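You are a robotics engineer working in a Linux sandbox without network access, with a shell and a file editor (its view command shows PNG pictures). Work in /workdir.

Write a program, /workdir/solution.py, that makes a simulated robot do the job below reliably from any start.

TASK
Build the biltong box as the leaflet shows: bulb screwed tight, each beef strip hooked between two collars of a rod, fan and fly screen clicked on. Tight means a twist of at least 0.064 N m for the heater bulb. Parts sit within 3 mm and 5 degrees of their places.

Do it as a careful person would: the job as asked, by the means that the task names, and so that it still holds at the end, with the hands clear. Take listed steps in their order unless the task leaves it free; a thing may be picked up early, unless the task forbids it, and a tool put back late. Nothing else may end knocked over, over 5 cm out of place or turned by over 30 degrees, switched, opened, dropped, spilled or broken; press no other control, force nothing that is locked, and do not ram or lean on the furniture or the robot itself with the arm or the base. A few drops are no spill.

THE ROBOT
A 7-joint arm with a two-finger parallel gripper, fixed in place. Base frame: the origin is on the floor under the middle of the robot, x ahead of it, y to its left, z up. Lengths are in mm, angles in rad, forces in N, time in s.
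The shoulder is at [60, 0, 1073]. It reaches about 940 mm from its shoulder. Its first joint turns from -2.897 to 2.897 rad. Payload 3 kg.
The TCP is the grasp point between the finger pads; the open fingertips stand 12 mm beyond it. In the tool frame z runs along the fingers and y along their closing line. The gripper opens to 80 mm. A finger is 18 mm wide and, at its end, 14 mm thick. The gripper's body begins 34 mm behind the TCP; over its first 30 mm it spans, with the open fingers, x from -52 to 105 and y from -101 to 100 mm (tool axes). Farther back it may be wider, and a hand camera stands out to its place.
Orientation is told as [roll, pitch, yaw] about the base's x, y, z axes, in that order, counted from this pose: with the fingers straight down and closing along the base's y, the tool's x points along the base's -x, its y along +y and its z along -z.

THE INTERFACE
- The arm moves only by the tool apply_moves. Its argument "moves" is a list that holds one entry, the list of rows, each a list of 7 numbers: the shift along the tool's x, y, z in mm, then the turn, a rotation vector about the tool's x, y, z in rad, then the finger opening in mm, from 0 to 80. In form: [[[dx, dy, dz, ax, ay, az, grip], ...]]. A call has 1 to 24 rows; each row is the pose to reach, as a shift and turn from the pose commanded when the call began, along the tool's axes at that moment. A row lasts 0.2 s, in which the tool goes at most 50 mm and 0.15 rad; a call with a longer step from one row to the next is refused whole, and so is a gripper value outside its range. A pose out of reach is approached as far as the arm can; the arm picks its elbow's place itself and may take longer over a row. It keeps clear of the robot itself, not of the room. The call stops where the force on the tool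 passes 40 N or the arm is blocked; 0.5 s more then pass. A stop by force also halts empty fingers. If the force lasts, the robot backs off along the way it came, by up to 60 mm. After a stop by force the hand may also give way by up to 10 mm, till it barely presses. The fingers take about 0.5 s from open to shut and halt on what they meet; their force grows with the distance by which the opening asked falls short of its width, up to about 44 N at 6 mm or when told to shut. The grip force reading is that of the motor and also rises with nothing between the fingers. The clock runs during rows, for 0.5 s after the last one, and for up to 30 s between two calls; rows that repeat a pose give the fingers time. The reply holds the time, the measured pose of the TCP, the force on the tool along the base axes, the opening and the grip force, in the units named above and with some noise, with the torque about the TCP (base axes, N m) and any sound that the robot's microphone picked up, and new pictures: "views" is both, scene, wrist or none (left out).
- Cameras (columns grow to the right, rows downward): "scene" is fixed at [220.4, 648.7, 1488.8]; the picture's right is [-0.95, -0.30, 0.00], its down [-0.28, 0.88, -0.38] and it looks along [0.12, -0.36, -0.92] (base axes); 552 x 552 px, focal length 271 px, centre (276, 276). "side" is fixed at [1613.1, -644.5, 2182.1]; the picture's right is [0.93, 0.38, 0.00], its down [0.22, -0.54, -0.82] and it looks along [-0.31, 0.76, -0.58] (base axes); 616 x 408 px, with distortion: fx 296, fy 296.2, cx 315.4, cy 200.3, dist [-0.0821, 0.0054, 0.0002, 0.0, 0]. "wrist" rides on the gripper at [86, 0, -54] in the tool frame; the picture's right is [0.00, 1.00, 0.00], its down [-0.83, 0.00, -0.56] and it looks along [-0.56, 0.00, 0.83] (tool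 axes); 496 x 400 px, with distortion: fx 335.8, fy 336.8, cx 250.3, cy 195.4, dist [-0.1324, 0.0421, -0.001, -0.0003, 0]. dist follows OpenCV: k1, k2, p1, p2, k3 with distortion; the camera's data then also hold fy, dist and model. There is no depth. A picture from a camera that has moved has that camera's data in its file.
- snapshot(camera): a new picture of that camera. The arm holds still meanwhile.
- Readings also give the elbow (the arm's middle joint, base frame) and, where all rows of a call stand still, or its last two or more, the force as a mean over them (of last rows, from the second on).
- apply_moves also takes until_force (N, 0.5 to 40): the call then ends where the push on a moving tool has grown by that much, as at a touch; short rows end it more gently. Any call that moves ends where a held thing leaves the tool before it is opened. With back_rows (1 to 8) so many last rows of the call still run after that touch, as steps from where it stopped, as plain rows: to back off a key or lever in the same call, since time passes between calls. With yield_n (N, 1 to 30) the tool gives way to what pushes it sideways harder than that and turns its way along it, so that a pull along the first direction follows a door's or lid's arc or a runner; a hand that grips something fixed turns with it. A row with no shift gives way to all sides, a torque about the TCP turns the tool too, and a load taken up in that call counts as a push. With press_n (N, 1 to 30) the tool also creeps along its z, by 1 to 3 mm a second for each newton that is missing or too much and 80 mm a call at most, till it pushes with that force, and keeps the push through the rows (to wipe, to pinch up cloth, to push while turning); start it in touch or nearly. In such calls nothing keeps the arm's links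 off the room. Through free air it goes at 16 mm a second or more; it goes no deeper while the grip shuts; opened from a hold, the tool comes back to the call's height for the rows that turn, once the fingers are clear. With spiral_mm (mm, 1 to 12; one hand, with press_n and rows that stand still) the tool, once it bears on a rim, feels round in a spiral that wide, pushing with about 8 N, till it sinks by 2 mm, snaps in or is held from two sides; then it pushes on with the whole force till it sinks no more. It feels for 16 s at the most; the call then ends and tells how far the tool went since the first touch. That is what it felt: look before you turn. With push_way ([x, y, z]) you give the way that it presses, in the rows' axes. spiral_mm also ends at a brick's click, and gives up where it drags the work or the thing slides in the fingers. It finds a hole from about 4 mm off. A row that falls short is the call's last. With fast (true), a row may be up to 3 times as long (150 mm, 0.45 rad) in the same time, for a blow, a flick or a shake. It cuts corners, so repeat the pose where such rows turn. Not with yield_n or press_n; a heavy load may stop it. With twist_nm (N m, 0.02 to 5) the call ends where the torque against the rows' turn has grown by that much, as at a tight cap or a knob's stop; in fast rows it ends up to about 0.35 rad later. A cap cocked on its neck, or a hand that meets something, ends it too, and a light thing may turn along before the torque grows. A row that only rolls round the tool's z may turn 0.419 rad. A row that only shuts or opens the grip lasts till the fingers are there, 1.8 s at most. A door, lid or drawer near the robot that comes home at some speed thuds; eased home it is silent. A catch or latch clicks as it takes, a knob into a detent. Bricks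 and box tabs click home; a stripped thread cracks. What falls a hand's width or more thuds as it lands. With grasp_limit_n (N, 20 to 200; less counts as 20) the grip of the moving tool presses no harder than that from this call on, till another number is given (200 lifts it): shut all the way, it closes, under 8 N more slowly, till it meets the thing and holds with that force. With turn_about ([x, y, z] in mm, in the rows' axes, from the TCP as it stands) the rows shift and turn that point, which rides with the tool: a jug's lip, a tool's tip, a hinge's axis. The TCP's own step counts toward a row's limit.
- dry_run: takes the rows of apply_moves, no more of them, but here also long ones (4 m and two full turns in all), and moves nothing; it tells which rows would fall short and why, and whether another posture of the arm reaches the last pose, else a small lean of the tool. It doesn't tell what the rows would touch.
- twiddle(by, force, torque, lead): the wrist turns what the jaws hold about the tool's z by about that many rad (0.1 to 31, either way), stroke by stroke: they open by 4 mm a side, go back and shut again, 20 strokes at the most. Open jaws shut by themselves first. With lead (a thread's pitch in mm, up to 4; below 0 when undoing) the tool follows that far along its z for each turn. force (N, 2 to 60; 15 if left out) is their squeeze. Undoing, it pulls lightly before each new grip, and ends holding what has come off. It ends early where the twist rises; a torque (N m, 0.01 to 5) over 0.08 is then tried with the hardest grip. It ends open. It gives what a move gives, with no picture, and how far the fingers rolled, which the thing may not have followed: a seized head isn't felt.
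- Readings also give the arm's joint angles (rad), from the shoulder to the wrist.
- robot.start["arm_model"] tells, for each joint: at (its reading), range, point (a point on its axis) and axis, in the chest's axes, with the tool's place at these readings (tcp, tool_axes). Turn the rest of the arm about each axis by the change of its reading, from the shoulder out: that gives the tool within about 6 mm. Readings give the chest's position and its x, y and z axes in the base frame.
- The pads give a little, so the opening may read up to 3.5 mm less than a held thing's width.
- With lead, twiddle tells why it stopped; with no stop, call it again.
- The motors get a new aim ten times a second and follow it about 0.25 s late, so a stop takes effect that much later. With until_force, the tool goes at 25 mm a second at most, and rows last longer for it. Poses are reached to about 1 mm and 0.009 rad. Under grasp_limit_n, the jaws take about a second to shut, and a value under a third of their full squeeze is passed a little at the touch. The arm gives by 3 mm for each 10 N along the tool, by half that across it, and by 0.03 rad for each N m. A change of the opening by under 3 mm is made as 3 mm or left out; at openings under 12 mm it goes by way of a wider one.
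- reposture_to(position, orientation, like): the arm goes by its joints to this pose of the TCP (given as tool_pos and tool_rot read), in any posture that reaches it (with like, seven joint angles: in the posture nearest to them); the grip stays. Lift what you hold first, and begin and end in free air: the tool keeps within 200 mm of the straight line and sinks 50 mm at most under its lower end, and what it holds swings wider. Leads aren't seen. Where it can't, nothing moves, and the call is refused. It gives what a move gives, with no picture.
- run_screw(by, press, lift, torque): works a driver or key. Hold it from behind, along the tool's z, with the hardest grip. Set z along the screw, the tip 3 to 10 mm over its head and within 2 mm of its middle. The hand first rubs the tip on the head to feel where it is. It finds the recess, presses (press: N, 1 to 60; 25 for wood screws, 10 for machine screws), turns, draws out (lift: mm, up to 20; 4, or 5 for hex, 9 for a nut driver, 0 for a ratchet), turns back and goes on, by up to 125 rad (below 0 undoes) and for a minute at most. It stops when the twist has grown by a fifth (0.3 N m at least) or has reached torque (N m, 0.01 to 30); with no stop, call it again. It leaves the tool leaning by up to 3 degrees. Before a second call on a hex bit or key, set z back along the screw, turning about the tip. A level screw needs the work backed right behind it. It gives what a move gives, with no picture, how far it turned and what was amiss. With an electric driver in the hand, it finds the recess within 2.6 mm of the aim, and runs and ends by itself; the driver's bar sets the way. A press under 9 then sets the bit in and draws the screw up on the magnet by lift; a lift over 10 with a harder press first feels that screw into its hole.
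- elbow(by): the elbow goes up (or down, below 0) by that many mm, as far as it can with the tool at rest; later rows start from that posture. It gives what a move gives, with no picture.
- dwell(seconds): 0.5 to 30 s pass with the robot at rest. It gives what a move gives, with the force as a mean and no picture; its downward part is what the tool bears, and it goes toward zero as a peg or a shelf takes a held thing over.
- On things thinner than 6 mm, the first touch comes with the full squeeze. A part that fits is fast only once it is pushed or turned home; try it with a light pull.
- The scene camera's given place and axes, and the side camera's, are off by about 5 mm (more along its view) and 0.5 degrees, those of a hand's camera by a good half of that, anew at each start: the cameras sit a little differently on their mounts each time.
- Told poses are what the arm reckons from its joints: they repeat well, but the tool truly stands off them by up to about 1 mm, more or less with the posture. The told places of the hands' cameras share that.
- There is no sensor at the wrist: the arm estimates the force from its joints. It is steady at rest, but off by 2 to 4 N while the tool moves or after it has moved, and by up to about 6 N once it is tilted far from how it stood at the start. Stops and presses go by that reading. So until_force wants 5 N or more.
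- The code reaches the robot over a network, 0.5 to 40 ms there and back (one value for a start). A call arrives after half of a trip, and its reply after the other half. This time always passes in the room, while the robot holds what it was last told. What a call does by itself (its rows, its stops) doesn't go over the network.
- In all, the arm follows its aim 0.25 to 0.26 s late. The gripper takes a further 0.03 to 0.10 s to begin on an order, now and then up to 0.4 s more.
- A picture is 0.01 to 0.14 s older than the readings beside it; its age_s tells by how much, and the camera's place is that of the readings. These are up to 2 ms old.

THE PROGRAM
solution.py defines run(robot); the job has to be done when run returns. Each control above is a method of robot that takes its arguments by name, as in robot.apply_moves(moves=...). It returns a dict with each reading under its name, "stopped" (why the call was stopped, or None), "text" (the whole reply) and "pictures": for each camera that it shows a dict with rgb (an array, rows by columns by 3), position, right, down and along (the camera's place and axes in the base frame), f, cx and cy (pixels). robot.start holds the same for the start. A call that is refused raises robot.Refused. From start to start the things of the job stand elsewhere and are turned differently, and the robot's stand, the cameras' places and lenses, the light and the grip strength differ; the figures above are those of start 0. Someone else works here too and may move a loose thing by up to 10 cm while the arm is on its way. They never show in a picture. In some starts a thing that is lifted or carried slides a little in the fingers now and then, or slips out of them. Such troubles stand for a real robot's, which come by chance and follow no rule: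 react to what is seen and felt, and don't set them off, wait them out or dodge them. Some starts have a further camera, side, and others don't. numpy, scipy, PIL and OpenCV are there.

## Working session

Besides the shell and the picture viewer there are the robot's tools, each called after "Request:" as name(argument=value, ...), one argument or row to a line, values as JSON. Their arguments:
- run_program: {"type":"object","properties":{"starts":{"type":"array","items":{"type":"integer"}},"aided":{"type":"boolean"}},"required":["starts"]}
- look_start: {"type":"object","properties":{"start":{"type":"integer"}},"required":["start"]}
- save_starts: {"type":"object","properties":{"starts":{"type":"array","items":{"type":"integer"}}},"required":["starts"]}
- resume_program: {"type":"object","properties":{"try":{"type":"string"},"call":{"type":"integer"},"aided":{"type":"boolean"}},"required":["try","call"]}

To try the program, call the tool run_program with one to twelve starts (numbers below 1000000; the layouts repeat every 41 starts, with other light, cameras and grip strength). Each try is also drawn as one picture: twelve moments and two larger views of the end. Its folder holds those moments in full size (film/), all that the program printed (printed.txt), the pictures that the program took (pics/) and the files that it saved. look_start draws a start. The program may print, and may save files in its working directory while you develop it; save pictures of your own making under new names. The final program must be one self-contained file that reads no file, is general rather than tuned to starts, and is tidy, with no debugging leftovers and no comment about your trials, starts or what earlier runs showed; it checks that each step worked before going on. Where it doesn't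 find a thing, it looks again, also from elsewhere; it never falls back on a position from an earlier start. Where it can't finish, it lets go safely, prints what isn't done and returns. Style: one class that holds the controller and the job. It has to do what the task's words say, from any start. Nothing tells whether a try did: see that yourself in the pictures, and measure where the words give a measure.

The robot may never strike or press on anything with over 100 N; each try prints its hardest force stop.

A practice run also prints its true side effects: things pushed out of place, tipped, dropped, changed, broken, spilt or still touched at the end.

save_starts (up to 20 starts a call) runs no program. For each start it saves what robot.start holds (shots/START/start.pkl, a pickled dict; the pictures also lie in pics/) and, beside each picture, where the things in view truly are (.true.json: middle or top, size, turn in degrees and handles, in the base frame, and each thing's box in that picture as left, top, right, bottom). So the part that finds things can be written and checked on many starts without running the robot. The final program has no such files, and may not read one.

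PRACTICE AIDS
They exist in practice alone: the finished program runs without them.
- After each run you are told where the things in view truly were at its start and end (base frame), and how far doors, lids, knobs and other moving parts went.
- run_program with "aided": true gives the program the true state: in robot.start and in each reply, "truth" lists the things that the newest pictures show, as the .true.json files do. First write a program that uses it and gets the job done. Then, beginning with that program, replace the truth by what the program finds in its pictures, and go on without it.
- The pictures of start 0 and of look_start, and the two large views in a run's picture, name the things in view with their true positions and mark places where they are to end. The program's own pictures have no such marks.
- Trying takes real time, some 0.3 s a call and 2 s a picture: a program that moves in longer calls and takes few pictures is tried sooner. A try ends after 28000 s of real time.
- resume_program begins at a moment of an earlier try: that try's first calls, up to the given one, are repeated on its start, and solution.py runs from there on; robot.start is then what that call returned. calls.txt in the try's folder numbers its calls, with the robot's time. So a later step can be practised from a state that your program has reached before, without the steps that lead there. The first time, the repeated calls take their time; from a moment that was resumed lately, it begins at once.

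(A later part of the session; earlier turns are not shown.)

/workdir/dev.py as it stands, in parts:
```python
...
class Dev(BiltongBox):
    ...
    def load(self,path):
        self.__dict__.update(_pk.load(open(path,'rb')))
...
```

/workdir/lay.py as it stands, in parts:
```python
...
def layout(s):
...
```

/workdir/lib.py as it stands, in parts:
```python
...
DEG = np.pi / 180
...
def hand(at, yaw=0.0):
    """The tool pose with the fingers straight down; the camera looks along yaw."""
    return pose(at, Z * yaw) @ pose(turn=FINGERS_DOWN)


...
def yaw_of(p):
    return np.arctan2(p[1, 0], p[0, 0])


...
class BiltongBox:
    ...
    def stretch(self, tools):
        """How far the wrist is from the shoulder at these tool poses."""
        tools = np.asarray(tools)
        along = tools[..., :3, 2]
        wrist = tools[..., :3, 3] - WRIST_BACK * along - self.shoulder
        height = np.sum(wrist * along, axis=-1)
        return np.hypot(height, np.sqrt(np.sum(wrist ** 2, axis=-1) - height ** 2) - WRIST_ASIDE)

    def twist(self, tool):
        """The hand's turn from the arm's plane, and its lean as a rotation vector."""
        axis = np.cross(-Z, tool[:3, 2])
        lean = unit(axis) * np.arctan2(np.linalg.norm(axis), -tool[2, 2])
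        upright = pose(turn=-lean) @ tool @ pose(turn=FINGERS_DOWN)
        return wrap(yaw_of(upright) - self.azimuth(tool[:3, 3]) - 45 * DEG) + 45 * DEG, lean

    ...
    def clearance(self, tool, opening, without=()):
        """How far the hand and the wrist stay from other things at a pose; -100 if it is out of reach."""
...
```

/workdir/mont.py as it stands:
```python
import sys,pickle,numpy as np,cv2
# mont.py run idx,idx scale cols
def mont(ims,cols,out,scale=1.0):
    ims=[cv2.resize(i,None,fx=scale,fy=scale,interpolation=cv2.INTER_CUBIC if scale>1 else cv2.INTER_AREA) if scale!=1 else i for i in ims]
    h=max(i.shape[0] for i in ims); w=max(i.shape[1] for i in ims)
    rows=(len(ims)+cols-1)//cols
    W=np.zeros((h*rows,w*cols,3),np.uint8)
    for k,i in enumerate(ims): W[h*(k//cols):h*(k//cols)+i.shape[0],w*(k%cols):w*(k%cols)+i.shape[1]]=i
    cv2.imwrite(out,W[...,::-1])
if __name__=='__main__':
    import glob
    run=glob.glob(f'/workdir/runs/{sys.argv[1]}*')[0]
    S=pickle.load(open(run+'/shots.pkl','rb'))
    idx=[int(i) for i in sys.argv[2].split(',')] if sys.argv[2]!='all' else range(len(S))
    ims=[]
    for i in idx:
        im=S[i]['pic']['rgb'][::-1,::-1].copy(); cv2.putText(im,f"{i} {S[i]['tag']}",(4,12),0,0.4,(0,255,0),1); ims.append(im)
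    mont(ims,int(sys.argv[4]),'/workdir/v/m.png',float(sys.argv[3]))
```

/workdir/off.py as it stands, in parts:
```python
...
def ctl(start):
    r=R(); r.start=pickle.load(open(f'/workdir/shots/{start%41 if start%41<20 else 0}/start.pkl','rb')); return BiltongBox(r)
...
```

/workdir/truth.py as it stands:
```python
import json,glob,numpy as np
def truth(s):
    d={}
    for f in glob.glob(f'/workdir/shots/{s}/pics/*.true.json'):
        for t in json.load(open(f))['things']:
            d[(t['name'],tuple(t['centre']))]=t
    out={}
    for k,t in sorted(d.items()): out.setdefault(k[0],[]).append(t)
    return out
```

```bash
cd /workdir; for s in 0 1 2 3; do echo == $s; grep -v '] tw ' runs/029_start$s/log.txt | cut -c1-200; done
```

```text
== 0
[3 p0] frame 0.15 [235.75 568.05 740.  ] yaw 139.93 z [0.0, 0.0, 1.0]
[3 p0] frame 0.88 [543.61 480.59 740.  ] yaw 120.77 z [0.0, 0.0, 1.0]
[3 p0] frame 0.19 [  3.23 809.2  740.  ] yaw 134.98 z [0.0, 0.0, 1.0]
[3 p0] frame 0.13 [216.42 585.71 740.  ] yaw 138.75 z [0.0, 0.0, 1.0]
[22 p6] red [np.float32(0.24698107), np.float32(0.6612927)]
[37 p11] bulb 0.98 [490.54 194.33 740.  ] yaw 0.00 z [0.0, 0.0, 1.0]
[37 p11] bulb 0.17 [254.53 855.23 740.  ] yaw 0.00 z [0.0, 0.0, 1.0]
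[37 p11] bulb 0.33 [270.37 874.6  740.  ] yaw 0.00 z [0.0, 0.0, 1.0]
[37 p11] bulb 0.16 [287.87 485.65 740.  ] yaw 0.00 z [0.0, 0.0, 1.0]
[37 p11] plate 1.0 [642.52 289.3  740.  ] yaw 41.71 z [0.0, 0.0, 1.0]
[37 p11] plate 0.47 [628.65 276.89 740.  ] yaw 41.70 z [0.0, 0.0, 1.0]
[37 p11] plate 0.35 [191.92 614.97 740.  ] yaw 49.60 z [0.0, 0.0, 1.0]
[37 p11] plate 0.33 [284.72 537.19 740.  ] yaw 49.60 z [0.0, 0.0, 1.0]
[37 p11] white 0.21 [ 66.87 737.03 740.  ] yaw 130.23 z [0.0, 0.0, 1.0]
[37 p11] white 0.21 [ 83.   717.99 740.  ] yaw 129.95 z [0.0, 0.0, 1.0]
[37 p11] white 0.2 [ 92.89 706.16 740.  ] yaw 129.89 z [0.0, 0.0, 1.0]
[37 p11] white 0.17 [102.11 695.17 740.  ] yaw 129.89 z [0.0, 0.0, 1.0]
[37 p11] rod 0.79 [412.4 336.4 740. ] yaw 126.14 z [0.0, 0.0, 1.0]
[37 p11] rod 0.85 [383.17 315.19 740.  ] yaw 126.17 z [0.0, 0.0, 1.0]
[37 p11] rod 0.79 [441.63 357.6  740.  ] yaw 126.18 z [0.0, 0.0, 1.0]
[37 p11] rod 0.55 [421.76 323.42 740.  ] yaw 126.24 z [0.0, 0.0, 1.0]
[37 p11] stand 0.61 [773.23 215.23 740.  ] yaw 38.59 z [0.0, 0.0, 1.0]
[37 p11] stand 0.22 [202.66 546.18 740.  ] yaw 139.58 z [0.0, 0.0, 1.0]
[37 p11] stand 0.25 [157.15 589.68 740.  ] yaw 49.62 z [0.0, 0.0, 1.0]
[37 p11] stand 0.35 [389.3 369.8 740. ] yaw 126.46 z [0.0, 0.0, 1.0]
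[37 p11] lid 0.87 [236.52 571.13 740.  ] yaw 139.65 z [0.0, 0.0, 1.0]
[37 p11] lid 0.22 [543.62 480.69 740.  ] yaw 123.15 z [0.0, 0.0, 1.0]
[37 p11] lid 0.36 [245.71 563.28 740.  ] yaw 139.63 z [0.0, 0.0, 1.0]
[37 p11] lid 0.38 [228.53 577.88 740.  ] yaw 139.62 z [0.0, 0.0, 1.0]
[37 p11] fan 0.96 [539.   123.89 740.  ] yaw 0.00 z [0.0, 0.0, 1.0]
[37 p11] fan 0.47 [613.86  72.49 740.  ] yaw 0.00 z [0.0, 0.0, 1.0]
[37 p11] fan 0.19 [174.82 626.22 740.  ] yaw 0.00 z [0.0, 0.0, 1.0]
[37 p11] fan 0.18 [399.48 318.24 740.  ] yaw 0.00 z [0.0, 0.0, 1.0]
[37 p11] screen 0.8 [619.65  68.83 740.  ] yaw 0.00 z [0.0, 0.0, 1.0]
[37 p11] screen 0.53 [541.82 123.27 740.  ] yaw 0.00 z [0.0, 0.0, 1.0]
[37 p11] screen 0.79 [619.66  68.83 740.  ] yaw 0.00 z [0.0, 0.0, 1.0]
[37 p11] screen 0.21 [273.77 879.61 740.  ] yaw 0.00 z [0.0, 0.0, 1.0]
[37 p11] DUMP survey
[37 p11] chose bulb 0.92 [ 0.  0. 47.] yaw 180.00 z [0.0, 0.0, -1.0]
[40 p12] bulb 1.0 [490.32 194.83 740.  ] yaw 0.00 z [0.0, 0.0, 1.0]
[47 p13] held bulb 0.73 [-0.7   0.03  0.56] yaw 0.00 z [-0.0051, -0.0, 1.0]
[47 p13] frame 0.87 [541.4  480.38 739.82] yaw -59.38 z [0.0, 0.0, 1.0]
[51 p14] held bulb 0.68 [-1.34  0.06  1.49] yaw 0.00 z [-0.0036, -0.0, 1.0]
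[52 p14] bulb touch True [ 0.23 -0.06  0.08] z 74.0 F [ 0.2 -0.1  0.6] T [0.02 0.18 0.22] op 24.0 16.9 stopped in row 11: the force on th 
[118 p15] sits bulb 0.97 [-0.07 -0.   -0.05] yaw -0.03 z [-0.0028, 0.0017, 1.0]
[118 p15] DUMP bulb
[118 p15] chose plate 18.02 [ 0.    0.   19.42] yaw 90.00 z [-0.0, 0.4067, -0.9135]
[121 p16] plate 1.0 [641.55 289.97 740.  ] yaw 41.72 z [0.0, 0.0, 1.0]
[129 p17] held plate 0.75 [ 0.19  1.13 -0.97] yaw -0.06 z [-0.0013, 0.006, 1.0]
[129 p17] TRUE plate [0.24 1.81 0.58]
[129 p17] lid 0.86 [235.82 571.36 740.  ] yaw 139.57 z [0.0, 0.0, 1.0]
[132 p17] rest [-0.11  0.16  0.  ] z 47.8 F [-1.6  0.7  1.3] T [0.18 0.06 0.13] op 7.7 43.9 stopped in row 5: the force on the 
[140 p18] held plate 0.7 [ 0.1   0.59 -1.11] yaw -0.02 z [-0.0014, 0.0034, 1.0]
[140 p18] TRUE plate [ 1.54  1.17 -0.2 ]
[140 p18] frame 0.85 [541.66 480.53 739.82] yaw -59.36 z [0.0, 0.0, 1.0]
[142 p18] plate over [-0.68  0.11 13.68] z 104.5 F [ 0.8  0.7 -1. ] T [-0.06  0.2   0.18] op 7.7 44.2  
[143 p18] seat 0 [ 0.11 -0.13  0.68] z 91.5 F [-0.4 -0.7  0.8] T [0.11 0.09 0.06] op 7.7 44.5 stopped in row 7: the force on the 
[143 p18] shove frame 11.56 [0. 0. 0.] yaw -0.00 z [0.0, 0.0, 1.0]
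[148 p19] sits plate 0.87 [-0.43  1.26  0.81] yaw -0.06 z [-0.0001, -0.0143, 0.9999]
[148 p19] DUMP plate
== 1
[3 p0] frame 0.91 [476.16 537.69 740.  ] yaw 135.50 z [0.0, 0.0, 1.0]
[3 p0] frame 0.15 [170.06 596.29 740.  ] yaw 133.87 z [0.0, 0.0, 1.0]
[3 p0] frame 0.32 [513.05 571.05 740.  ] yaw 132.08 z [0.0, 0.0, 1.0]
[3 p0] frame 0.11 [142.5  632.31 740.  ] yaw 131.24 z [0.0, 0.0, 1.0]
[22 p6] red [np.float32(0.26020795), np.float32(0.62183183)]
[37 p11] bulb 0.92 [430.01 207.88 740.  ] yaw 0.00 z [0.0, 0.0, 1.0]
[37 p11] bulb 0.5 [770.92 213.89 740.  ] yaw 0.00 z [0.0, 0.0, 1.0]
[37 p11] bulb 0.46 [805.17 247.72 740.  ] yaw 0.00 z [0.0, 0.0, 1.0]
[37 p11] bulb 0.49 [836.   284.59 740.  ] yaw 0.00 z [0.0, 0.0, 1.0]
[37 p11] plate 0.98 [609.26 326.51 740.  ] yaw 70.80 z [0.0, 0.0, 1.0]
[37 p11] plate 0.51 [603.34 309.25 740.  ] yaw 70.83 z [0.0, 0.0, 1.0]
[37 p11] plate 0.47 [615.33 343.75 740.  ] yaw 70.83 z [0.0, 0.0, 1.0]
[37 p11] plate 0.27 [205.15 566.74 740.  ] yaw 41.05 z [0.0, 0.0, 1.0]
[37 p11] white 0.28 [ 23.78 777.55 740.  ] yaw 131.43 z [0.0, 0.0, 1.0]
[37 p11] white 0.24 [ 14.32 788.18 740.  ] yaw 131.52 z [0.0, 0.0, 1.0]
[37 p11] white 0.28 [ 48.09 750.07 740.  ] yaw 131.39 z [0.0, 0.0, 1.0]
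[37 p11] white 0.27 [ 33.4  766.68 740.  ] yaw 131.42 z [0.0, 0.0, 1.0]
[37 p11] rod 0.84 [370.44 381.43 740.  ] yaw 150.20 z [0.0, 0.0, 1.0]
[37 p11] rod 0.86 [352.67 350.03 740.  ] yaw 150.28 z [0.0, 0.0, 1.0]
[37 p11] rod 0.8 [388.23 412.93 740.  ] yaw 150.27 z [0.0, 0.0, 1.0]
[37 p11] rod 0.55 [384.35 373.36 740.  ] yaw 150.14 z [0.0, 0.0, 1.0]
[37 p11] stand 0.53 [722.03 218.1  740.  ] yaw 44.90 z [0.0, 0.0, 1.0]
[37 p11] stand 0.21 [102.99 643.42 740.  ] yaw 41.50 z [0.0, 0.0, 1.0]
[37 p11] stand 0.3 [ 41.2  823.18 740.  ] yaw 44.83 z [0.0, 0.0, 1.0]
[37 p11] stand 0.23 [204.15 542.31 740.  ] yaw 41.34 z [0.0, 0.0, 1.0]
[37 p11] lid 0.89 [167.27 603.62 740.  ] yaw 131.34 z [0.0, 0.0, 1.0]
[37 p11] lid 0.29 [476.43 545.43 740.  ] yaw 136.03 z [0.0, 0.0, 1.0]
[37 p11] lid 0.37 [174.88 595.01 740.  ] yaw 131.23 z [0.0, 0.0, 1.0]
[37 p11] lid 0.36 [160.23 611.75 740.  ] yaw 131.20 z [0.0, 0.0, 1.0]
[37 p11] fan 0.92 [513.21 154.98 740.  ] yaw 0.00 z [0.0, 0.0, 1.0]
[37 p11] fan 0.47 [590.69  98.85 740.  ] yaw 0.00 z [0.0, 0.0, 1.0]
[37 p11] fan 0.16 [113.12 664.37 740.  ] yaw 0.00 z [0.0, 0.0, 1.0]
[37 p11] fan 0.24 [ 175.59 1022.61  740.  ] yaw 0.00 z [0.0, 0.0, 1.0]
[37 p11] screen 0.82 [596.77  94.25 740.  ] yaw 0.00 z [0.0, 0.0, 1.0]
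[37 p11] screen 0.5 [515.88 153.81 740.  ] yaw 0.00 z [0.0, 0.0, 1.0]
[37 p11] screen 0.81 [596.84  94.84 740.  ] yaw 0.00 z [0.0, 0.0, 1.0]
[37 p11] screen 0.05 [113.95 675.84 740.  ] yaw 0.00 z [0.0, 0.0, 1.0]
[37 p11] DUMP survey
[37 p11] chose bulb 0.41 [ 0.  0. 47.] yaw -135.00 z [0.0, 0.0, -1.0]
[40 p12] bulb 1.0 [429.73 206.79 740.  ] yaw 0.00 z [0.0, 0.0, 1.0]
[47 p13] held bulb 0.87 [-1.38 -0.03  0.52] yaw 0.00 z [-0.002, 0.0, 1.0]
[47 p13] frame 0.9 [475.51 541.93 738.98] yaw -44.31 z [0.0, 0.0, 1.0]
[51 p14] held bulb 0.63 [-2.81 -0.11  2.65] yaw 0.00 z [-0.0094, 0.0001, 1.0]
[52 p14] bulb touch True [ 0.03 -0.14  6.52] z 79.6 F [-0.1 -0.6  1.6] T [0.03 0.   0.04] op 24.1 17.3 stopped in row 9: the force on the 
[110 p15] sits bulb 0.97 [-0.07 -0.06  0.5 ] yaw 0.03 z [-0.0008, 0.0007, 1.0]
[110 p15] DUMP bulb
[110 p15] chose plate 7.71 [ 0.    0.   18.78] yaw 90.00 z [-0.0, 0.2756, -0.9613]
[113 p16] plate 0.73 [608.39 326.54 740.  ] yaw 70.86 z [0.0, 0.0, 1.0]
[116 p16] missed plate 0.0
[117 p16] missed plate None
[118 p16] chose plate 9.81 [ 0.    0.   18.78] yaw -90.00 z [-0.0, -0.2756, -0.9613]
[122 p17] plate 0.21 [610.33 333.61 740.  ] yaw 71.52 z [0.0, 0.0, 1.0]
[126 p18] plate 0.99 [637.75 419.39 740.  ] yaw 71.40 z [0.0, 0.0, 1.0]
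[126 p18] plate 0.35 [643.55 436.74 740.  ] yaw 71.38 z [0.0, 0.0, 1.0]
[126 p18] plate 0.32 [631.81 401.91 740.  ] yaw 71.40 z [0.0, 0.0, 1.0]
[126 p18] plate 0.22 [673.97 438.71 740.  ] yaw 161.45 z [0.0, 0.0, 1.0]
[126 p18] chose plate 11.03 [ 0.    0.   19.42] yaw 90.00 z [-0.0, 0.4067, -0.9135]
[129 p19] plate 0.96 [638.22 419.61 740.  ] yaw 71.47 z [0.0, 0.0, 1.0]
[137 p20] held plate 0.86 [-0.12 -0.15 -1.44] yaw 0.03 z [0.0008, 0.0026, 1.0]
[137 p20] TRUE plate [-1.02 -0.56  0.01]
[137 p20] lid 0.76 [167.45 603.51 740.  ] yaw 131.23 z [0.0, 0.0, 1.0]
[140 p20] rest [ 0.33 -0.13  0.2 ] z 47.6 F [0.7 0.7 0.5] T [ 0.03 -0.14  0.13] op 7.5 43.5 stopped in row 5: the force on the 
[148 p21] held plate 0.79 [-0.2  -0.73 -1.56] yaw 0.16 z [0.0026, 0.0008, 1.0]
[148 p21] TRUE plate [-1.07  0.26 -0.4 ]
[148 p21] frame 0.84 [475.41 542.2  738.98] yaw -44.24 z [0.0, 0.0, 1.0]
[150 p21] plate over [-0.06 -0.6  13.52] z 103.1 F [ 0.6 -1.6  0.9] T [ 0.32 -0.11  0.05] op 7.8 44.6  
[151 p21] seat 0 [0.3  0.18 1.62] z 91.2 F [-0.4 -3.   2.6] T [ 0.21 -0.21 -0.1 ] op 7.8 43.6 stopped in row 7: the force on the 
[151 p21] shove frame 17.11 [0. 0. 0.] yaw 0.00 z [0.0, 0.0, 1.0]
[156 p22] sits plate 0.86 [ 0.09 -0.34  1.16] yaw 0.20 z [-0.0046, -0.0206, 0.9998]
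[156 p22] DUMP plate
== 2
[3 p0] frame 0.8 [386.14 464.17 740.  ] yaw 134.64 z [0.0, 0.0, 1.0]
[3 p0] frame 0.21 [711.66 491.42 740.  ] yaw 37.62 z [0.0, 0.0, 1.0]
[3 p0] frame 0.19 [554.68 279.48 740.  ] yaw 132.73 z [0.0, 0.0, 1.0]
[3 p0] frame 0.18 [345.9  506.36 740.  ] yaw 133.09 z [0.0, 0.0, 1.0]
[22 p6] red [np.float32(0.22893265), np.float32(0.62025833)]
[37 p11] bulb 0.95 [355.67 173.22 740.  ] yaw 0.00 z [0.0, 0.0, 1.0]
[37 p11] bulb 0.28 [129.54 867.14 740.  ] yaw 0.00 z [0.0, 0.0, 1.0]
[37 p11] bulb 0.2 [157.27 884.3  740.  ] yaw 0.00 z [0.0, 0.0, 1.0]
[37 p11] bulb 0.41 [625.26 485.5  740.  ] yaw 0.00 z [0.0, 0.0, 1.0]
[37 p11] plate 1.0 [536.88 310.18 740.  ] yaw 46.40 z [0.0, 0.0, 1.0]
[37 p11] plate 0.36 [ 24.64 583.85 740.  ] yaw 45.83 z [0.0, 0.0, 1.0]
[37 p11] plate 0.5 [549.46 323.37 740.  ] yaw 46.40 z [0.0, 0.0, 1.0]
[37 p11] plate 0.47 [523.96 296.61 740.  ] yaw 46.37 z [0.0, 0.0, 1.0]
[37 p11] white 0.71 [289.8  742.33 740.  ] yaw 123.77 z [0.0, 0.0, 1.0]
[37 p11] white 0.2 [277.24 760.9  740.  ] yaw 123.72 z [0.0, 0.0, 1.0]
[37 p11] white 0.4 [298.48 729.02 740.  ] yaw 123.67 z [0.0, 0.0, 1.0]
[37 p11] white 0.26 [265.63 778.27 740.  ] yaw 123.74 z [0.0, 0.0, 1.0]
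[37 p11] rod 0.87 [258.07 315.09 740.  ] yaw 139.27 z [0.0, 0.0, 1.0]
[37 p11] rod 0.88 [234.66 287.77 740.  ] yaw 139.36 z [0.0, 0.0, 1.0]
[37 p11] rod 0.83 [281.67 342.36 740.  ] yaw 139.32 z [0.0, 0.0, 1.0]
[37 p11] rod 0.56 [270.15 304.66 740.  ] yaw 139.31 z [0.0, 0.0, 1.0]
[37 p11] stand 0.57 [639.38 213.7  740.  ] yaw 40.12 z [0.0, 0.0, 1.0]
[37 p11] stand 0.28 [209.83 285.61 740.  ] yaw 135.28 z [0.0, 0.0, 1.0]
[37 p11] stand 0.35 [246.05 326.62 740.  ] yaw 139.42 z [0.0, 0.0, 1.0]
[37 p11] stand 0.18 [ 89.71 574.94 740.  ] yaw 135.62 z [0.0, 0.0, 1.0]
[37 p11] lid 0.9 [ 68.4  535.64 740.  ] yaw 135.75 z [0.0, 0.0, 1.0]
[37 p11] lid 0.25 [384.73 470.91 740.  ] yaw 135.91 z [0.0, 0.0, 1.0]
[37 p11] lid 0.38 [ 78.75 525.58 740.  ] yaw 135.76 z [0.0, 0.0, 1.0]
[37 p11] lid 0.39 [ 60.93 542.95 740.  ] yaw 135.76 z [0.0, 0.0, 1.0]
[37 p11] fan 0.92 [431.28 141.27 740.  ] yaw 0.00 z [0.0, 0.0, 1.0]
[37 p11] fan 0.37 [499.85  92.01 740.  ] yaw 0.00 z [0.0, 0.0, 1.0]
[37 p11] fan 0.15 [ 10.14 590.97 740.  ] yaw 0.00 z [0.0, 0.0, 1.0]
[37 p11] fan 0.17 [240.7  304.76 740.  ] yaw 0.00 z [0.0, 0.0, 1.0]
[37 p11] screen 0.86 [506.92  89.   740.  ] yaw 0.00 z [0.0, 0.0, 1.0]
[37 p11] screen 0.49 [434.89 140.57 740.  ] yaw 0.00 z [0.0, 0.0, 1.0]
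[37 p11] screen 0.86 [506.91  89.01 740.  ] yaw 0.00 z [0.0, 0.0, 1.0]
[37 p11] screen 0.19 [125.42 874.05 740.  ] yaw 0.00 z [0.0, 0.0, 1.0]
[37 p11] DUMP survey
[37 p11] chose bulb 0.38 [ 0.  0. 47.] yaw -135.00 z [0.0, 0.0, -1.0]
[40 p12] bulb 1.0 [355.29 173.15 740.  ] yaw 0.00 z [0.0, 0.0, 1.0]
[47 p13] held bulb 0.87 [-0.21  0.01 -0.59] yaw -0.00 z [-0.007, -0.0, 1.0]
[47 p13] frame 0.86 [382.83 467.55 739.7 ] yaw -45.08 z [0.0, 0.0, 1.0]
[51 p14] held bulb 0.68 [-3.2   0.07 -0.1 ] yaw -0.00 z [-0.0048, -0.0001, 1.0]
[52 p14] bulb touch True [ 0.01 -0.11  2.7 ] z 76.8 F [-0.4 -0.6 -1.3] T [ 0.1   0.06 -0.16] op 23.4 19.1 stopped in row 9: the force on the 
[118 p15] sits bulb 0.95 [-0.14  0.07 -0.14] yaw -0.07 z [-0.0006, 0.002, 1.0]
[118 p15] DUMP bulb
[118 p15] chose plate 19.3 [ 0.    0.   18.78] yaw 90.00 z [-0.0, 0.2756, -0.9613]
[121 p16] plate 1.0 [535.92 310.11 740.  ] yaw 46.42 z [0.0, 0.0, 1.0]
[129 p17] held plate 0.83 [ 0.    0.43 -0.91] yaw -0.16 z [-0.0, 0.008, 1.0]
[129 p17] TRUE plate [-0.43  0.62  0.03]
[129 p17] lid 0.83 [ 67.39 535.27 740.  ] yaw 135.66 z [0.0, 0.0, 1.0]
[132 p17] rest [-0.08  0.05  0.  ] z 46.6 F [ 0.4  0.1 -0.1] T [ 0.03  0.12 -0.2 ] op 7.8 24.8 stopped in row 5: the force on the 
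[138 p17] NOTE stopped in row 3: the held thing left the tool; the commanded pose is now the measured one 
[138 p17] TROUBLE the arm was held up: stopped in row 3: the held thing left the tool; the commanded pose is now the measured one
== 3
[3 p0] frame 0.83 [466.08 452.27 740.  ] yaw 140.25 z [0.0, 0.0, 1.0]
[3 p0] frame 0.27 [507.03 457.3  740.  ] yaw 51.26 z [0.0, 0.0, 1.0]
[3 p0] frame 0.21 [469.62 142.48 740.  ] yaw 136.03 z [0.0, 0.0, 1.0]
[3 p0] frame 0.15 [454.05 492.26 740.  ] yaw 54.29 z [0.0, 0.0, 1.0]
[22 p6] red [np.float32(0.4576083), np.float32(0.23636182)]
[26 p7] red [np.float32(0.606599), np.float32(0.23636182)]
[42 p12] bulb 0.97 [476.36 152.99 740.  ] yaw 0.00 z [0.0, 0.0, 1.0]
[42 p12] bulb 0.22 [219.3  815.58 740.  ] yaw 0.00 z [0.0, 0.0, 1.0]
[42 p12] bulb 0.29 [236.85 839.4  740.  ] yaw 0.00 z [0.0, 0.0, 1.0]
[42 p12] bulb 0.12 [264.35 860.58 740.  ] yaw 0.00 z [0.0, 0.0, 1.0]
[42 p12] plate 0.95 [674.05 324.28 740.  ] yaw 45.34 z [0.0, 0.0, 1.0]
[42 p12] plate 0.45 [660.38 310.38 740.  ] yaw 45.36 z [0.0, 0.0, 1.0]
[42 p12] plate 0.46 [687.   337.37 740.  ] yaw 45.38 z [0.0, 0.0, 1.0]
[42 p12] plate 0.36 [ 82.97 589.   740.  ] yaw 59.80 z [0.0, 0.0, 1.0]
[42 p12] white 0.41 [386.87 728.99 740.  ] yaw 122.99 z [0.0, 0.0, 1.0]
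[42 p12] white 0.27 [798.46 324.57 740.  ] yaw 28.75 z [0.0, 0.0, 1.0]
[42 p12] white 0.27 [819.27 335.99 740.  ] yaw 28.81 z [0.0, 0.0, 1.0]
[42 p12] white 0.73 [398.21 711.58 740.  ] yaw 122.98 z [0.0, 0.0, 1.0]
[42 p12] rod 0.85 [317.   315.64 740.  ] yaw 126.82 z [0.0, 0.0, 1.0]
[42 p12] rod 0.85 [345.86 337.13 740.  ] yaw 126.73 z [0.0, 0.0, 1.0]
[42 p12] rod 0.81 [374.73 358.84 740.  ] yaw 126.80 z [0.0, 0.0, 1.0]
[42 p12] rod 0.53 [336.23 350.04 740.  ] yaw 126.71 z [0.0, 0.0, 1.0]
[42 p12] stand 0.54 [699.63 179.6  740.  ] yaw 46.63 z [0.0, 0.0, 1.0]
[42 p12] stand 0.17 [437.29 425.77 740.  ] yaw 137.96 z [0.0, 0.0, 1.0]
[42 p12] stand 0.18 [148.35 595.93 740.  ] yaw 149.78 z [0.0, 0.0, 1.0]
[42 p12] stand 0.17 [177.3  485.78 740.  ] yaw 59.72 z [0.0, 0.0, 1.0]
[42 p12] lid 0.8 [136.6  552.66 740.  ] yaw 149.82 z [0.0, 0.0, 1.0]
[42 p12] lid 0.35 [127.28 558.06 740.  ] yaw 149.82 z [0.0, 0.0, 1.0]
[42 p12] lid 0.33 [149.3  545.29 740.  ] yaw 149.82 z [0.0, 0.0, 1.0]
[42 p12] lid 0.27 [466.12 452.52 740.  ] yaw 139.98 z [0.0, 0.0, 1.0]
[42 p12] fan 0.82 [555.64 191.6  740.  ] yaw 0.00 z [0.0, 0.0, 1.0]
[42 p12] fan 0.31 [549.29  56.16 740.  ] yaw 0.00 z [0.0, 0.0, 1.0]
[42 p12] fan 0.24 [745.96 453.64 740.  ] yaw 0.00 z [0.0, 0.0, 1.0]
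[42 p12] fan 0.08 [ 66.22 593.29 740.  ] yaw 0.00 z [0.0, 0.0, 1.0]
[42 p12] screen 0.81 [554.57  50.71 740.  ] yaw 0.00 z [0.0, 0.0, 1.0]
[42 p12] screen 0.62 [558.12 193.16 740.  ] yaw 0.00 z [0.0, 0.0, 1.0]
[42 p12] screen 0.81 [554.57  50.71 740.  ] yaw 0.00 z [0.0, 0.0, 1.0]
[42 p12] screen 0.22 [233.32 847.19 740.  ] yaw 0.00 z [0.0, 0.0, 1.0]
[42 p12] DUMP survey
[42 p12] chose bulb 0.53 [ 0.  0. 47.] yaw 180.00 z [0.0, 0.0, -1.0]
[45 p13] bulb 1.0 [476.6  152.78 740.  ] yaw 0.00 z [0.0, 0.0, 1.0]
[49 p13] TROUBLE there is no room to put the bulb in
```

```bash
cd /workdir && tail -22 runs/029_start2/calls.txt | cut -c1-260; grep 'tw ' runs/029_start2/log.txt | tail -5 | cut -c1-400; grep 'tw ' runs/029_start1/log.txt | tail -5 | cut -c1-400;  grep 'tw ' runs/029_start0/log.txt | tail -4 | cut -c1-400
```

```text
117 313.3 s apply_moves
118 313.3 s snapshot
119 317.8 s apply_moves
120 318.7 s apply_moves
121 318.7 s snapshot
122 321.6 s apply_moves
123 327.3 s apply_moves
124 328.4 s apply_moves
125 329.8 s apply_moves
126 334.5 s apply_moves
127 336.1 s apply_moves
128 337.0 s apply_moves
129 337.0 s snapshot
130 339.5 s apply_moves
131 342.2 s apply_moves
132 344.1 s apply_moves
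133 345.2 s apply_moves
134 346.6 s apply_moves
135 347.5 s apply_moves
136 348.2 s apply_moves
137 349.4 s apply_moves
138 350.5 s apply_moves
[103 p14] tw z 77.7 F [-0.8  0.2 -0.3] T [-0.06  0.02 -0.09] op 35.6 0.0  fingers rolled: 0.576 | strokes: 1
[105 p14] tw z 77.3 F [ 1.  -0.8 -0.8] T [ 0.07  0.16 -0.2 ] op 35.6 0.1  fingers rolled: 0.576 | strokes: 1
[107 p14] tw z 78.3 F [-0.5 -0.4  0. ] T [-0.02  0.14 -0.18] op 35.6 0.0 the twist at the wrist rose to the fingers rolled: 0.175 | strokes: 2 | stopped: the twist at the wrist rose to the torque asked for
[109 p14] tw z 77.5 F [-1.3  0.1 -0.8] T [-0.06 -0.11 -0.09] op 35.6 0.0 the twist at the wrist rose to the fingers rolled: 0.035 | strokes: 2 | stopped: the twist at the wrist rose to the torque asked for
[111 p14] tw z 77.6 F [-2.7  1.5 -0.5] T [-0.13 -0.26 -0.17] op 35.4 0.0 the twist at the wrist rose to the fingers rolled: 0.017 | strokes: 2 | stopped: the twist at the wrist rose to the torque asked for
[95 p14] tw z 80.1 F [ 0.6 -1.6  1.2] T [ 0.16 -0.16  0.04] op 35.4 0.0  fingers rolled: 0.576 | strokes: 1
[97 p14] tw z 79.4 F [ 0.8 -2.2  1. ] T [0.37 0.04 0.02] op 35.4 0.1  fingers rolled: 0.576 | strokes: 1
[99 p14] tw z 83.5 F [ 0.2 -1.2  1.5] T [ 0.23 -0.06  0.09] op 0.0 0.1 the jaws are shut, and hold nothin fingers rolled: 0.0 | strokes: 0 | stopped: the jaws are shut, and hold nothing
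[101 p14] tw z 83.6 F [ 1.4 -0.8  1.4] T [0.22 0.14 0.01] op 0.0 0.0 the jaws are shut, and hold nothin fingers rolled: 0.0 | strokes: 0 | stopped: the jaws are shut, and hold nothing
[103 p14] tw z 83.5 F [ 1.4 -1.3  0.5] T [0.22 0.08 0.07] op 0.0 0.1 the jaws are shut, and hold nothin fingers rolled: 0.0 | strokes: 0 | stopped: the jaws are shut, and hold nothing
[105 p14] tw z 75.4 F [-1.   0.2  0.2] T [-0.07  0.03 -0.02] op 35.9 0.0  fingers rolled: 0.576 | strokes: 1
[107 p14] tw z 74.2 F [-0.6 -0.3  0.9] T [ 0.07 -0.05  0.07] op 36.0 0.1 the twist at the wrist rose to the fingers rolled: 0.314 | strokes: 2 | stopped: the twist at the wrist rose to the torque asked for
[109 p14] tw z 75.5 F [-0.6  1.4  0. ] T [-0.05 -0.01  0.2 ] op 35.9 0.0 the twist at the wrist rose to the fingers rolled: 0.017 | strokes: 2 | stopped: the twist at the wrist rose to the torque asked for
[111 p14] tw z 75.3 F [-0.3  0.2 -1.1] T [-0.02  0.08  0.07] op 35.9 0.0 the twist at the wrist rose to the fingers rolled: 0.0 | strokes: 2 | stopped: the twist at the wrist rose to the torque asked for
```

View /workdir/runs/029_start2/film.png

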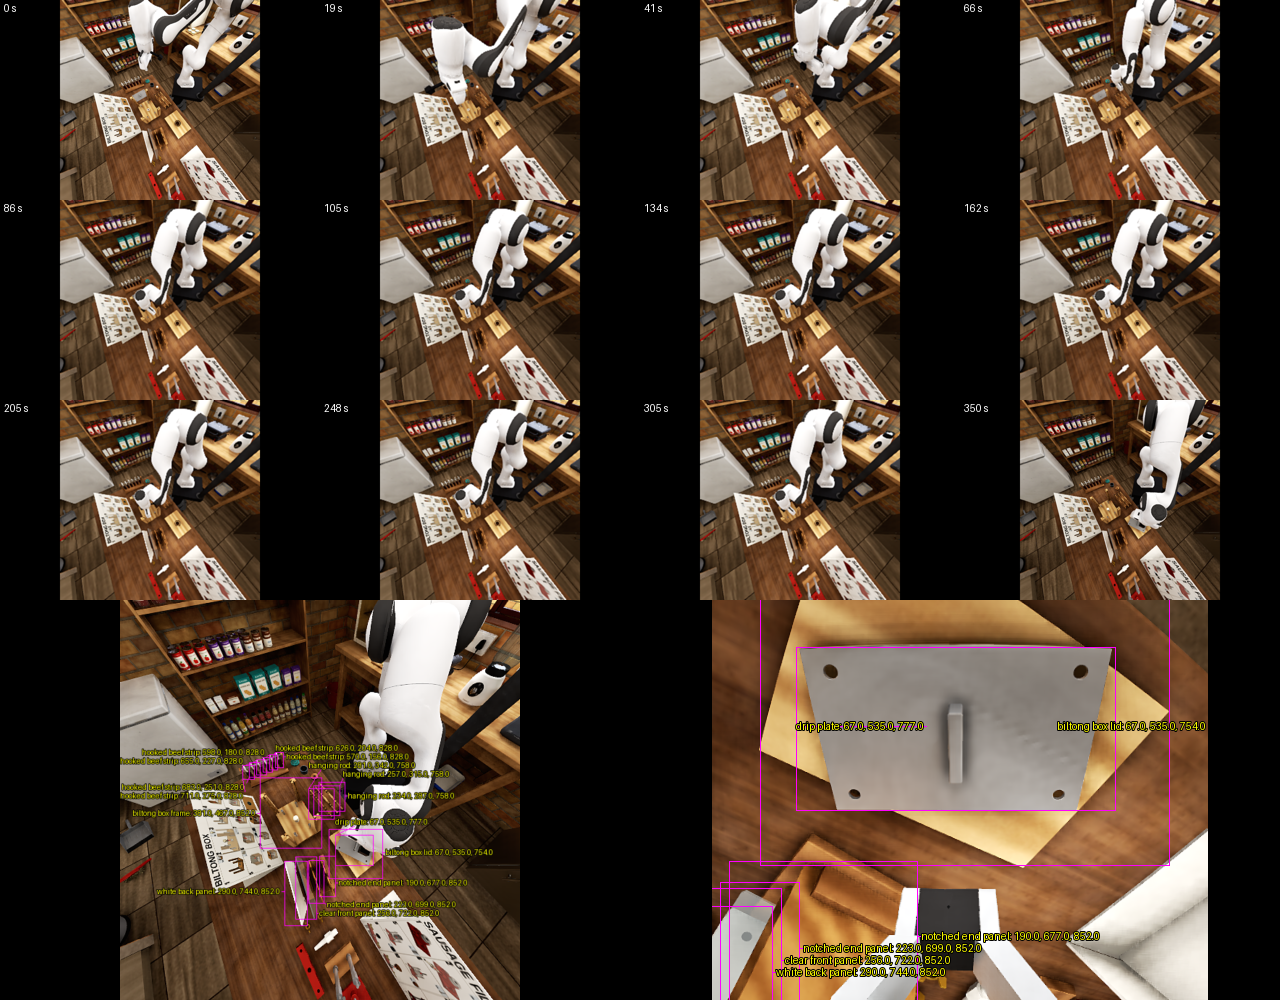

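```bash
cd /workdir && python3 - <<'E'
import pickle,cv2,numpy as np
from mont import mont
ims=[]
for s in (0,1,2):
    S=pickle.load(open(f'runs/029_start{s}/shots.pkl','rb'))
    for i in (13,14,15):
        im=S[i]['pic']['rgb'][::-1,::-1][40:300,120:380].copy(); ims.append(im)
mont(ims,3,'v/m.png',1.6)
E
grep 'tw ' runs/029_start1/log.txt | cut -c1-110 | head -30
```

```text
[55 p14] tw z 80.4 F [ 0.4 -0.7  0.7] T [ 0.12 -0.05  0.07] op 36.0 0.1  fingers rolled: 0.576 | strokes: 1
[57 p14] tw z 79.6 F [ 1.3 -1.1  0.2] T [0.21 0.04 0.04] op 36.2 0.0  fingers rolled: 0.576 | strokes: 1
[59 p14] tw z 79.9 F [ 0.3 -2.   2.1] T [ 0.21 -0.09  0.08] op 36.0 0.0  fingers rolled: 0.576 | strokes: 1
[61 p14] tw z 80.2 F [ 0.  -0.9  1.6] T [ 0.13 -0.06  0.05] op 35.7 0.1  fingers rolled: 0.576 | strokes: 1
[63 p14] tw z 79.8 F [ 1.1 -1.   1.2] T [0.14 0.03 0.03] op 36.0 0.0  fingers rolled: 0.576 | strokes: 1
[65 p14] tw z 79.3 F [-0.9 -0.8  0.8] T [ 0.03 -0.21  0.2 ] op 36.0 0.1  fingers rolled: 0.576 | strokes: 1
[67 p14] tw z 80.2 F [-0.1 -0.9  0.3] T [ 0.08 -0.08 -0.02] op 35.7 0.1  fingers rolled: 0.576 | strokes: 1
[69 p14] tw z 79.9 F [ 0.6 -1.4  0.5] T [ 0.2   0.01 -0.06] op 36.0 0.0  fingers rolled: 0.576 | strokes: 1
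[71 p14] tw z 79.1 F [ 0.3 -2.1  1.4] T [ 0.27 -0.04  0.07] op 36.0 0.0  fingers rolled: 0.576 | strokes: 1
[73 p14] tw z 79.6 F [-0.2 -0.5  3. ] T [ 0.07 -0.07  0.02] op 35.7 0.1  fingers rolled: 0.576 | strokes: 1
[75 p14] tw z 80.3 F [-0.5 -0.9  1.6] T [ 0.15 -0.22  0.05] op 35.7 0.1  fingers rolled: 0.576 | strokes: 1
[77 p14] tw z 80.3 F [ 0.8 -1.9  0.6] T [ 0.2  -0.11  0.06] op 35.7 0.0  fingers rolled: 0.576 | strokes: 1
[79 p14] tw z 79.5 F [ 0.  -1.2  1.8] T [ 0.22 -0.09  0.02] op 35.4 0.1  fingers rolled: 0.576 | strokes: 1
[81 p14] tw z 79.4 F [ 0.3 -0.6  0.1] T [ 0.1  -0.09 -0.08] op 35.7 0.1  fingers rolled: 0.576 | strokes: 1
[83 p14] tw z 80.1 F [ 0.5 -0.7  1.4] T [ 0.17 -0.12 -0.04] op 35.7 0.0  fingers rolled: 0.576 | strokes: 1
[85 p14] tw z 79.6 F [ 0.7 -2.2  0.5] T [0.28 0.   0.08] op 35.7 0.1  fingers rolled: 0.576 | strokes: 1
[87 p14] tw z 80.0 F [ 1.3 -1.   0.6] T [0.21 0.02 0.05] op 35.4 0.0  fingers rolled: 0.576 | strokes: 1
[89 p14] tw z 79.6 F [ 0.2 -1.6 -0.5] T [ 0.23 -0.21 -0.03] op 35.4 0.1  fingers rolled: 0.576 | strokes: 1
[91 p14] tw z 80.1 F [-0.3 -1.3  0.6] T [ 0.33 -0.16  0.01] op 35.4 0.0  fingers rolled: 0.576 | strokes: 1
[93 p14] tw z 79.2 F [ 1.4 -0.4  0.7] T [0.12 0.09 0.09] op 35.4 0.1  fingers rolled: 0.576 | strokes: 1
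[95 p14] tw z 80.1 F [ 0.6 -1.6  1.2] T [ 0.16 -0.16  0.04] op 35.4 0.0  fingers rolled: 0.576 | strokes: 1
[97 p14] tw z 79.4 F [ 0.8 -2.2  1. ] T [0.37 0.04 0.02] op 35.4 0.1  fingers rolled: 0.576 | strokes: 1
[99 p14] tw z 83.5 F [ 0.2 -1.2  1.5] T [ 0.23 -0.06  0.09] op 0.0 0.1 the jaws are shut, and hold nothin fing
[101 p14] tw z 83.6 F [ 1.4 -0.8  1.4] T [0.22 0.14 0.01] op 0.0 0.0 the jaws are shut, and hold nothin finger
[103 p14] tw z 83.5 F [ 1.4 -1.3  0.5] T [0.22 0.08 0.07] op 0.0 0.1 the jaws are shut, and hold nothin finger
```

View /workdir/v/m.png

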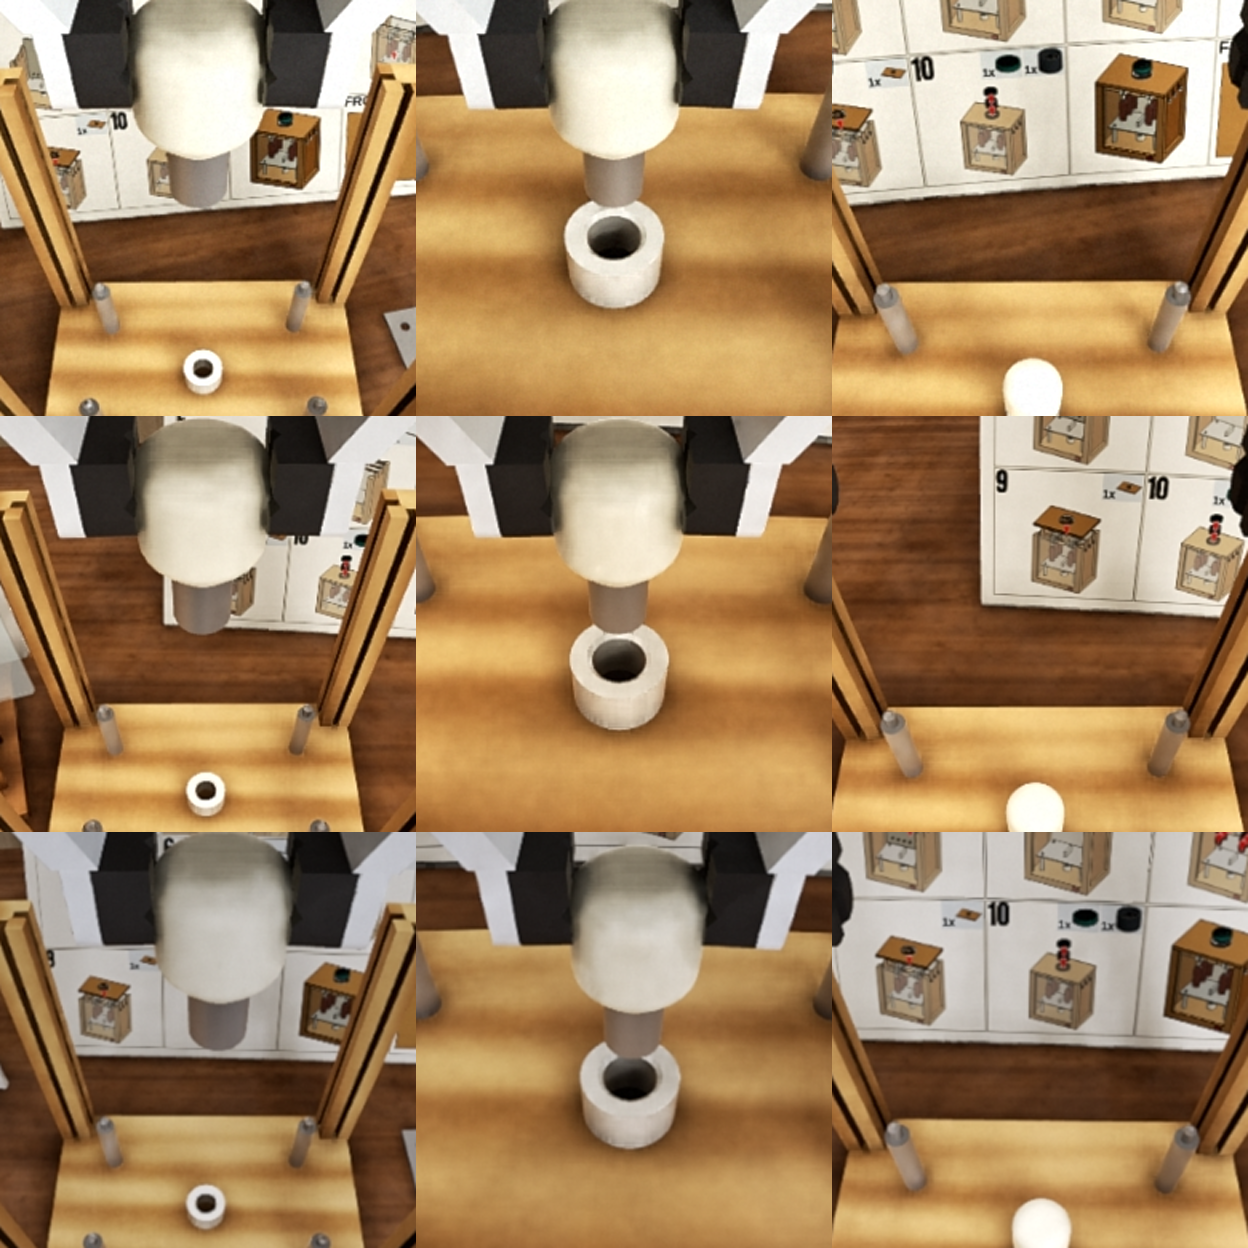

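```bash
cd /workdir && python3 - <<'E'
import pickle,cv2,numpy as np
from mont import mont
ims=[]
for s in (0,1):
    S=pickle.load(open(f'runs/029_start{s}/shots.pkl','rb'))
    for i in (0,9,10,11):
        ims.append(S[i]['pic']['rgb'][::-1,::-1].copy())
mont(ims,4,'v/m.png',0.85)
E
cat lay.py; cat > t8.py <<'E'
from off import *
from lay import layout
for s in range(20):
    b=ctl(s); b.place=layout(s); F=b.place['frame']; out=[]
    for side in (1,-1):
        for z in (74.7,):
            t=F@hand(z*Z,side*np.pi/2); out.append((round(b.twist(t)[0],2),round(b.clearance(t,36),1),round(float(b.stretch(t)))))
    print(s,F[:2,3],round(yaw_of(F)/DEG),out)
E
python3 t8.py
```

```text
from off import *
def layout(s):
    T=truth(s); b=ctl(s)
    def away(p,loc):
        return p@spin(Z,np.pi*(abs(wrap(yaw_of(p)+loc-b.azimuth(p[:3,3])))>np.pi/2))
    W=away(tp(T['white back panel'][0]),np.pi/2)
    ys=[carry(inverse(W),t['centre'])[1] for k in('notched end panel','clear front panel','white back panel') for t in T[k]]
    H=T['hooked beef strip']; S=away(pose([*np.mean([h['centre'][:2] for h in H],0),740],Z*H[0]['yaw']*DEG),0)
    R=T['hanging rod']; C=pose([*np.mean([h['centre'][:2] for h in R],0),740],Z*R[0]['yaw']*DEG)
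    return b,dict(frame=tp(T['biltong box frame'][0])@shift(y=1.5),rack=W@shift(y=np.mean(ys)),lid=tp(T['biltong box lid'][0]),plate=tp(T['drip plate'][0]),stand=S,cradle=C),ys
HALF=dict(frame=(110,80),rack=(94.5,84),lid=(110,80),plate=(83,53),stand=(120,40),cradle=(111,50))
def drawlay(b,L,extra=(),tag=''):
    im=np.full((380,380,3),255,np.uint8); az=b.azimuth(L['frame'][:3,3]); R=inverse(pose([*b.shoulder[:2],740],Z*az))
    def px(p): q=carry(R,p); return np.c_[190-q[:,1]*.38,400-(q[:,0]-100)*.45*.38/.45-60].astype(np.int32)
    for r,c in ((803,(0,160,0)),(746,(0,0,200))):
        t=np.linspace(-1,1,60)+az; cv2.polylines(im,[px(np.c_[60+r*np.cos(t),r*np.sin(t),t])],False,c,1)
    for k,p in list(L.items())+list(extra):
        x,y=HALF[k]; col=(0,0,0) if p is L[k] else (255,0,0)
        cv2.polylines(im,[px(carry(p,[(x,y,0),(x,-y,0),(-x,-y,0),(-x,y,0)]))],True,col,1)
        if k=='rack':
            for yy,w in((-60,64),(-20,64),(20,94),(60,94)): cv2.polylines(im,[px(carry(p,[(w,yy,0),(-w,yy,0)]))],False,(200,100,0) if p is L[k] else col,1)
        if k=='frame': cv2.polylines(im,[px(carry(p,[(88,69,0),(-88,69,0)]))],False,(200,100,0),2)
    cv2.putText(im,tag,(4,14),0,.5,(0,0,0),1); return im
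if __name__=='__main__':
    ims=[]
    for s in range(20):
        b,L,ys=layout(s); r=lambda p:np.linalg.norm(p[:2,3]-b.shoulder[:2]); rel=lambda p,l:np.degrees(wrap(yaw_of(p)+l-b.azimuth(p[:3,3])))
        print(s,f"rack r {r(L['rack']):.0f} rel {rel(L['rack'],np.pi/2):.0f} az {np.degrees(b.azimuth(L['rack'][:3,3])):.0f}| frame r {r(L['frame']):.0f} rel {rel(L['frame'],np.pi/2):.0f} | stand r {r(L['stand']):.0f} rel {rel(L['stand'],0):.0f} | plate r {r(L['plate']):.0f} lid r {r(L['lid']):.0f} rods r {r(L['cradle']):.0f}",np.round(ys))
        ims.append(drawlay(b,L,tag=str(s)))
    mont(ims,5,'v/m.png')Traceback (most recent call last):
  File "/workdir/t8.py", line 4, in <module>
    b=ctl(s); b.place=layout(s); F=b.place['frame']; out=[]
                                   ~~~~~~~^^^^^^^^^
TypeError: tuple indices must be integers or slices, not str
```

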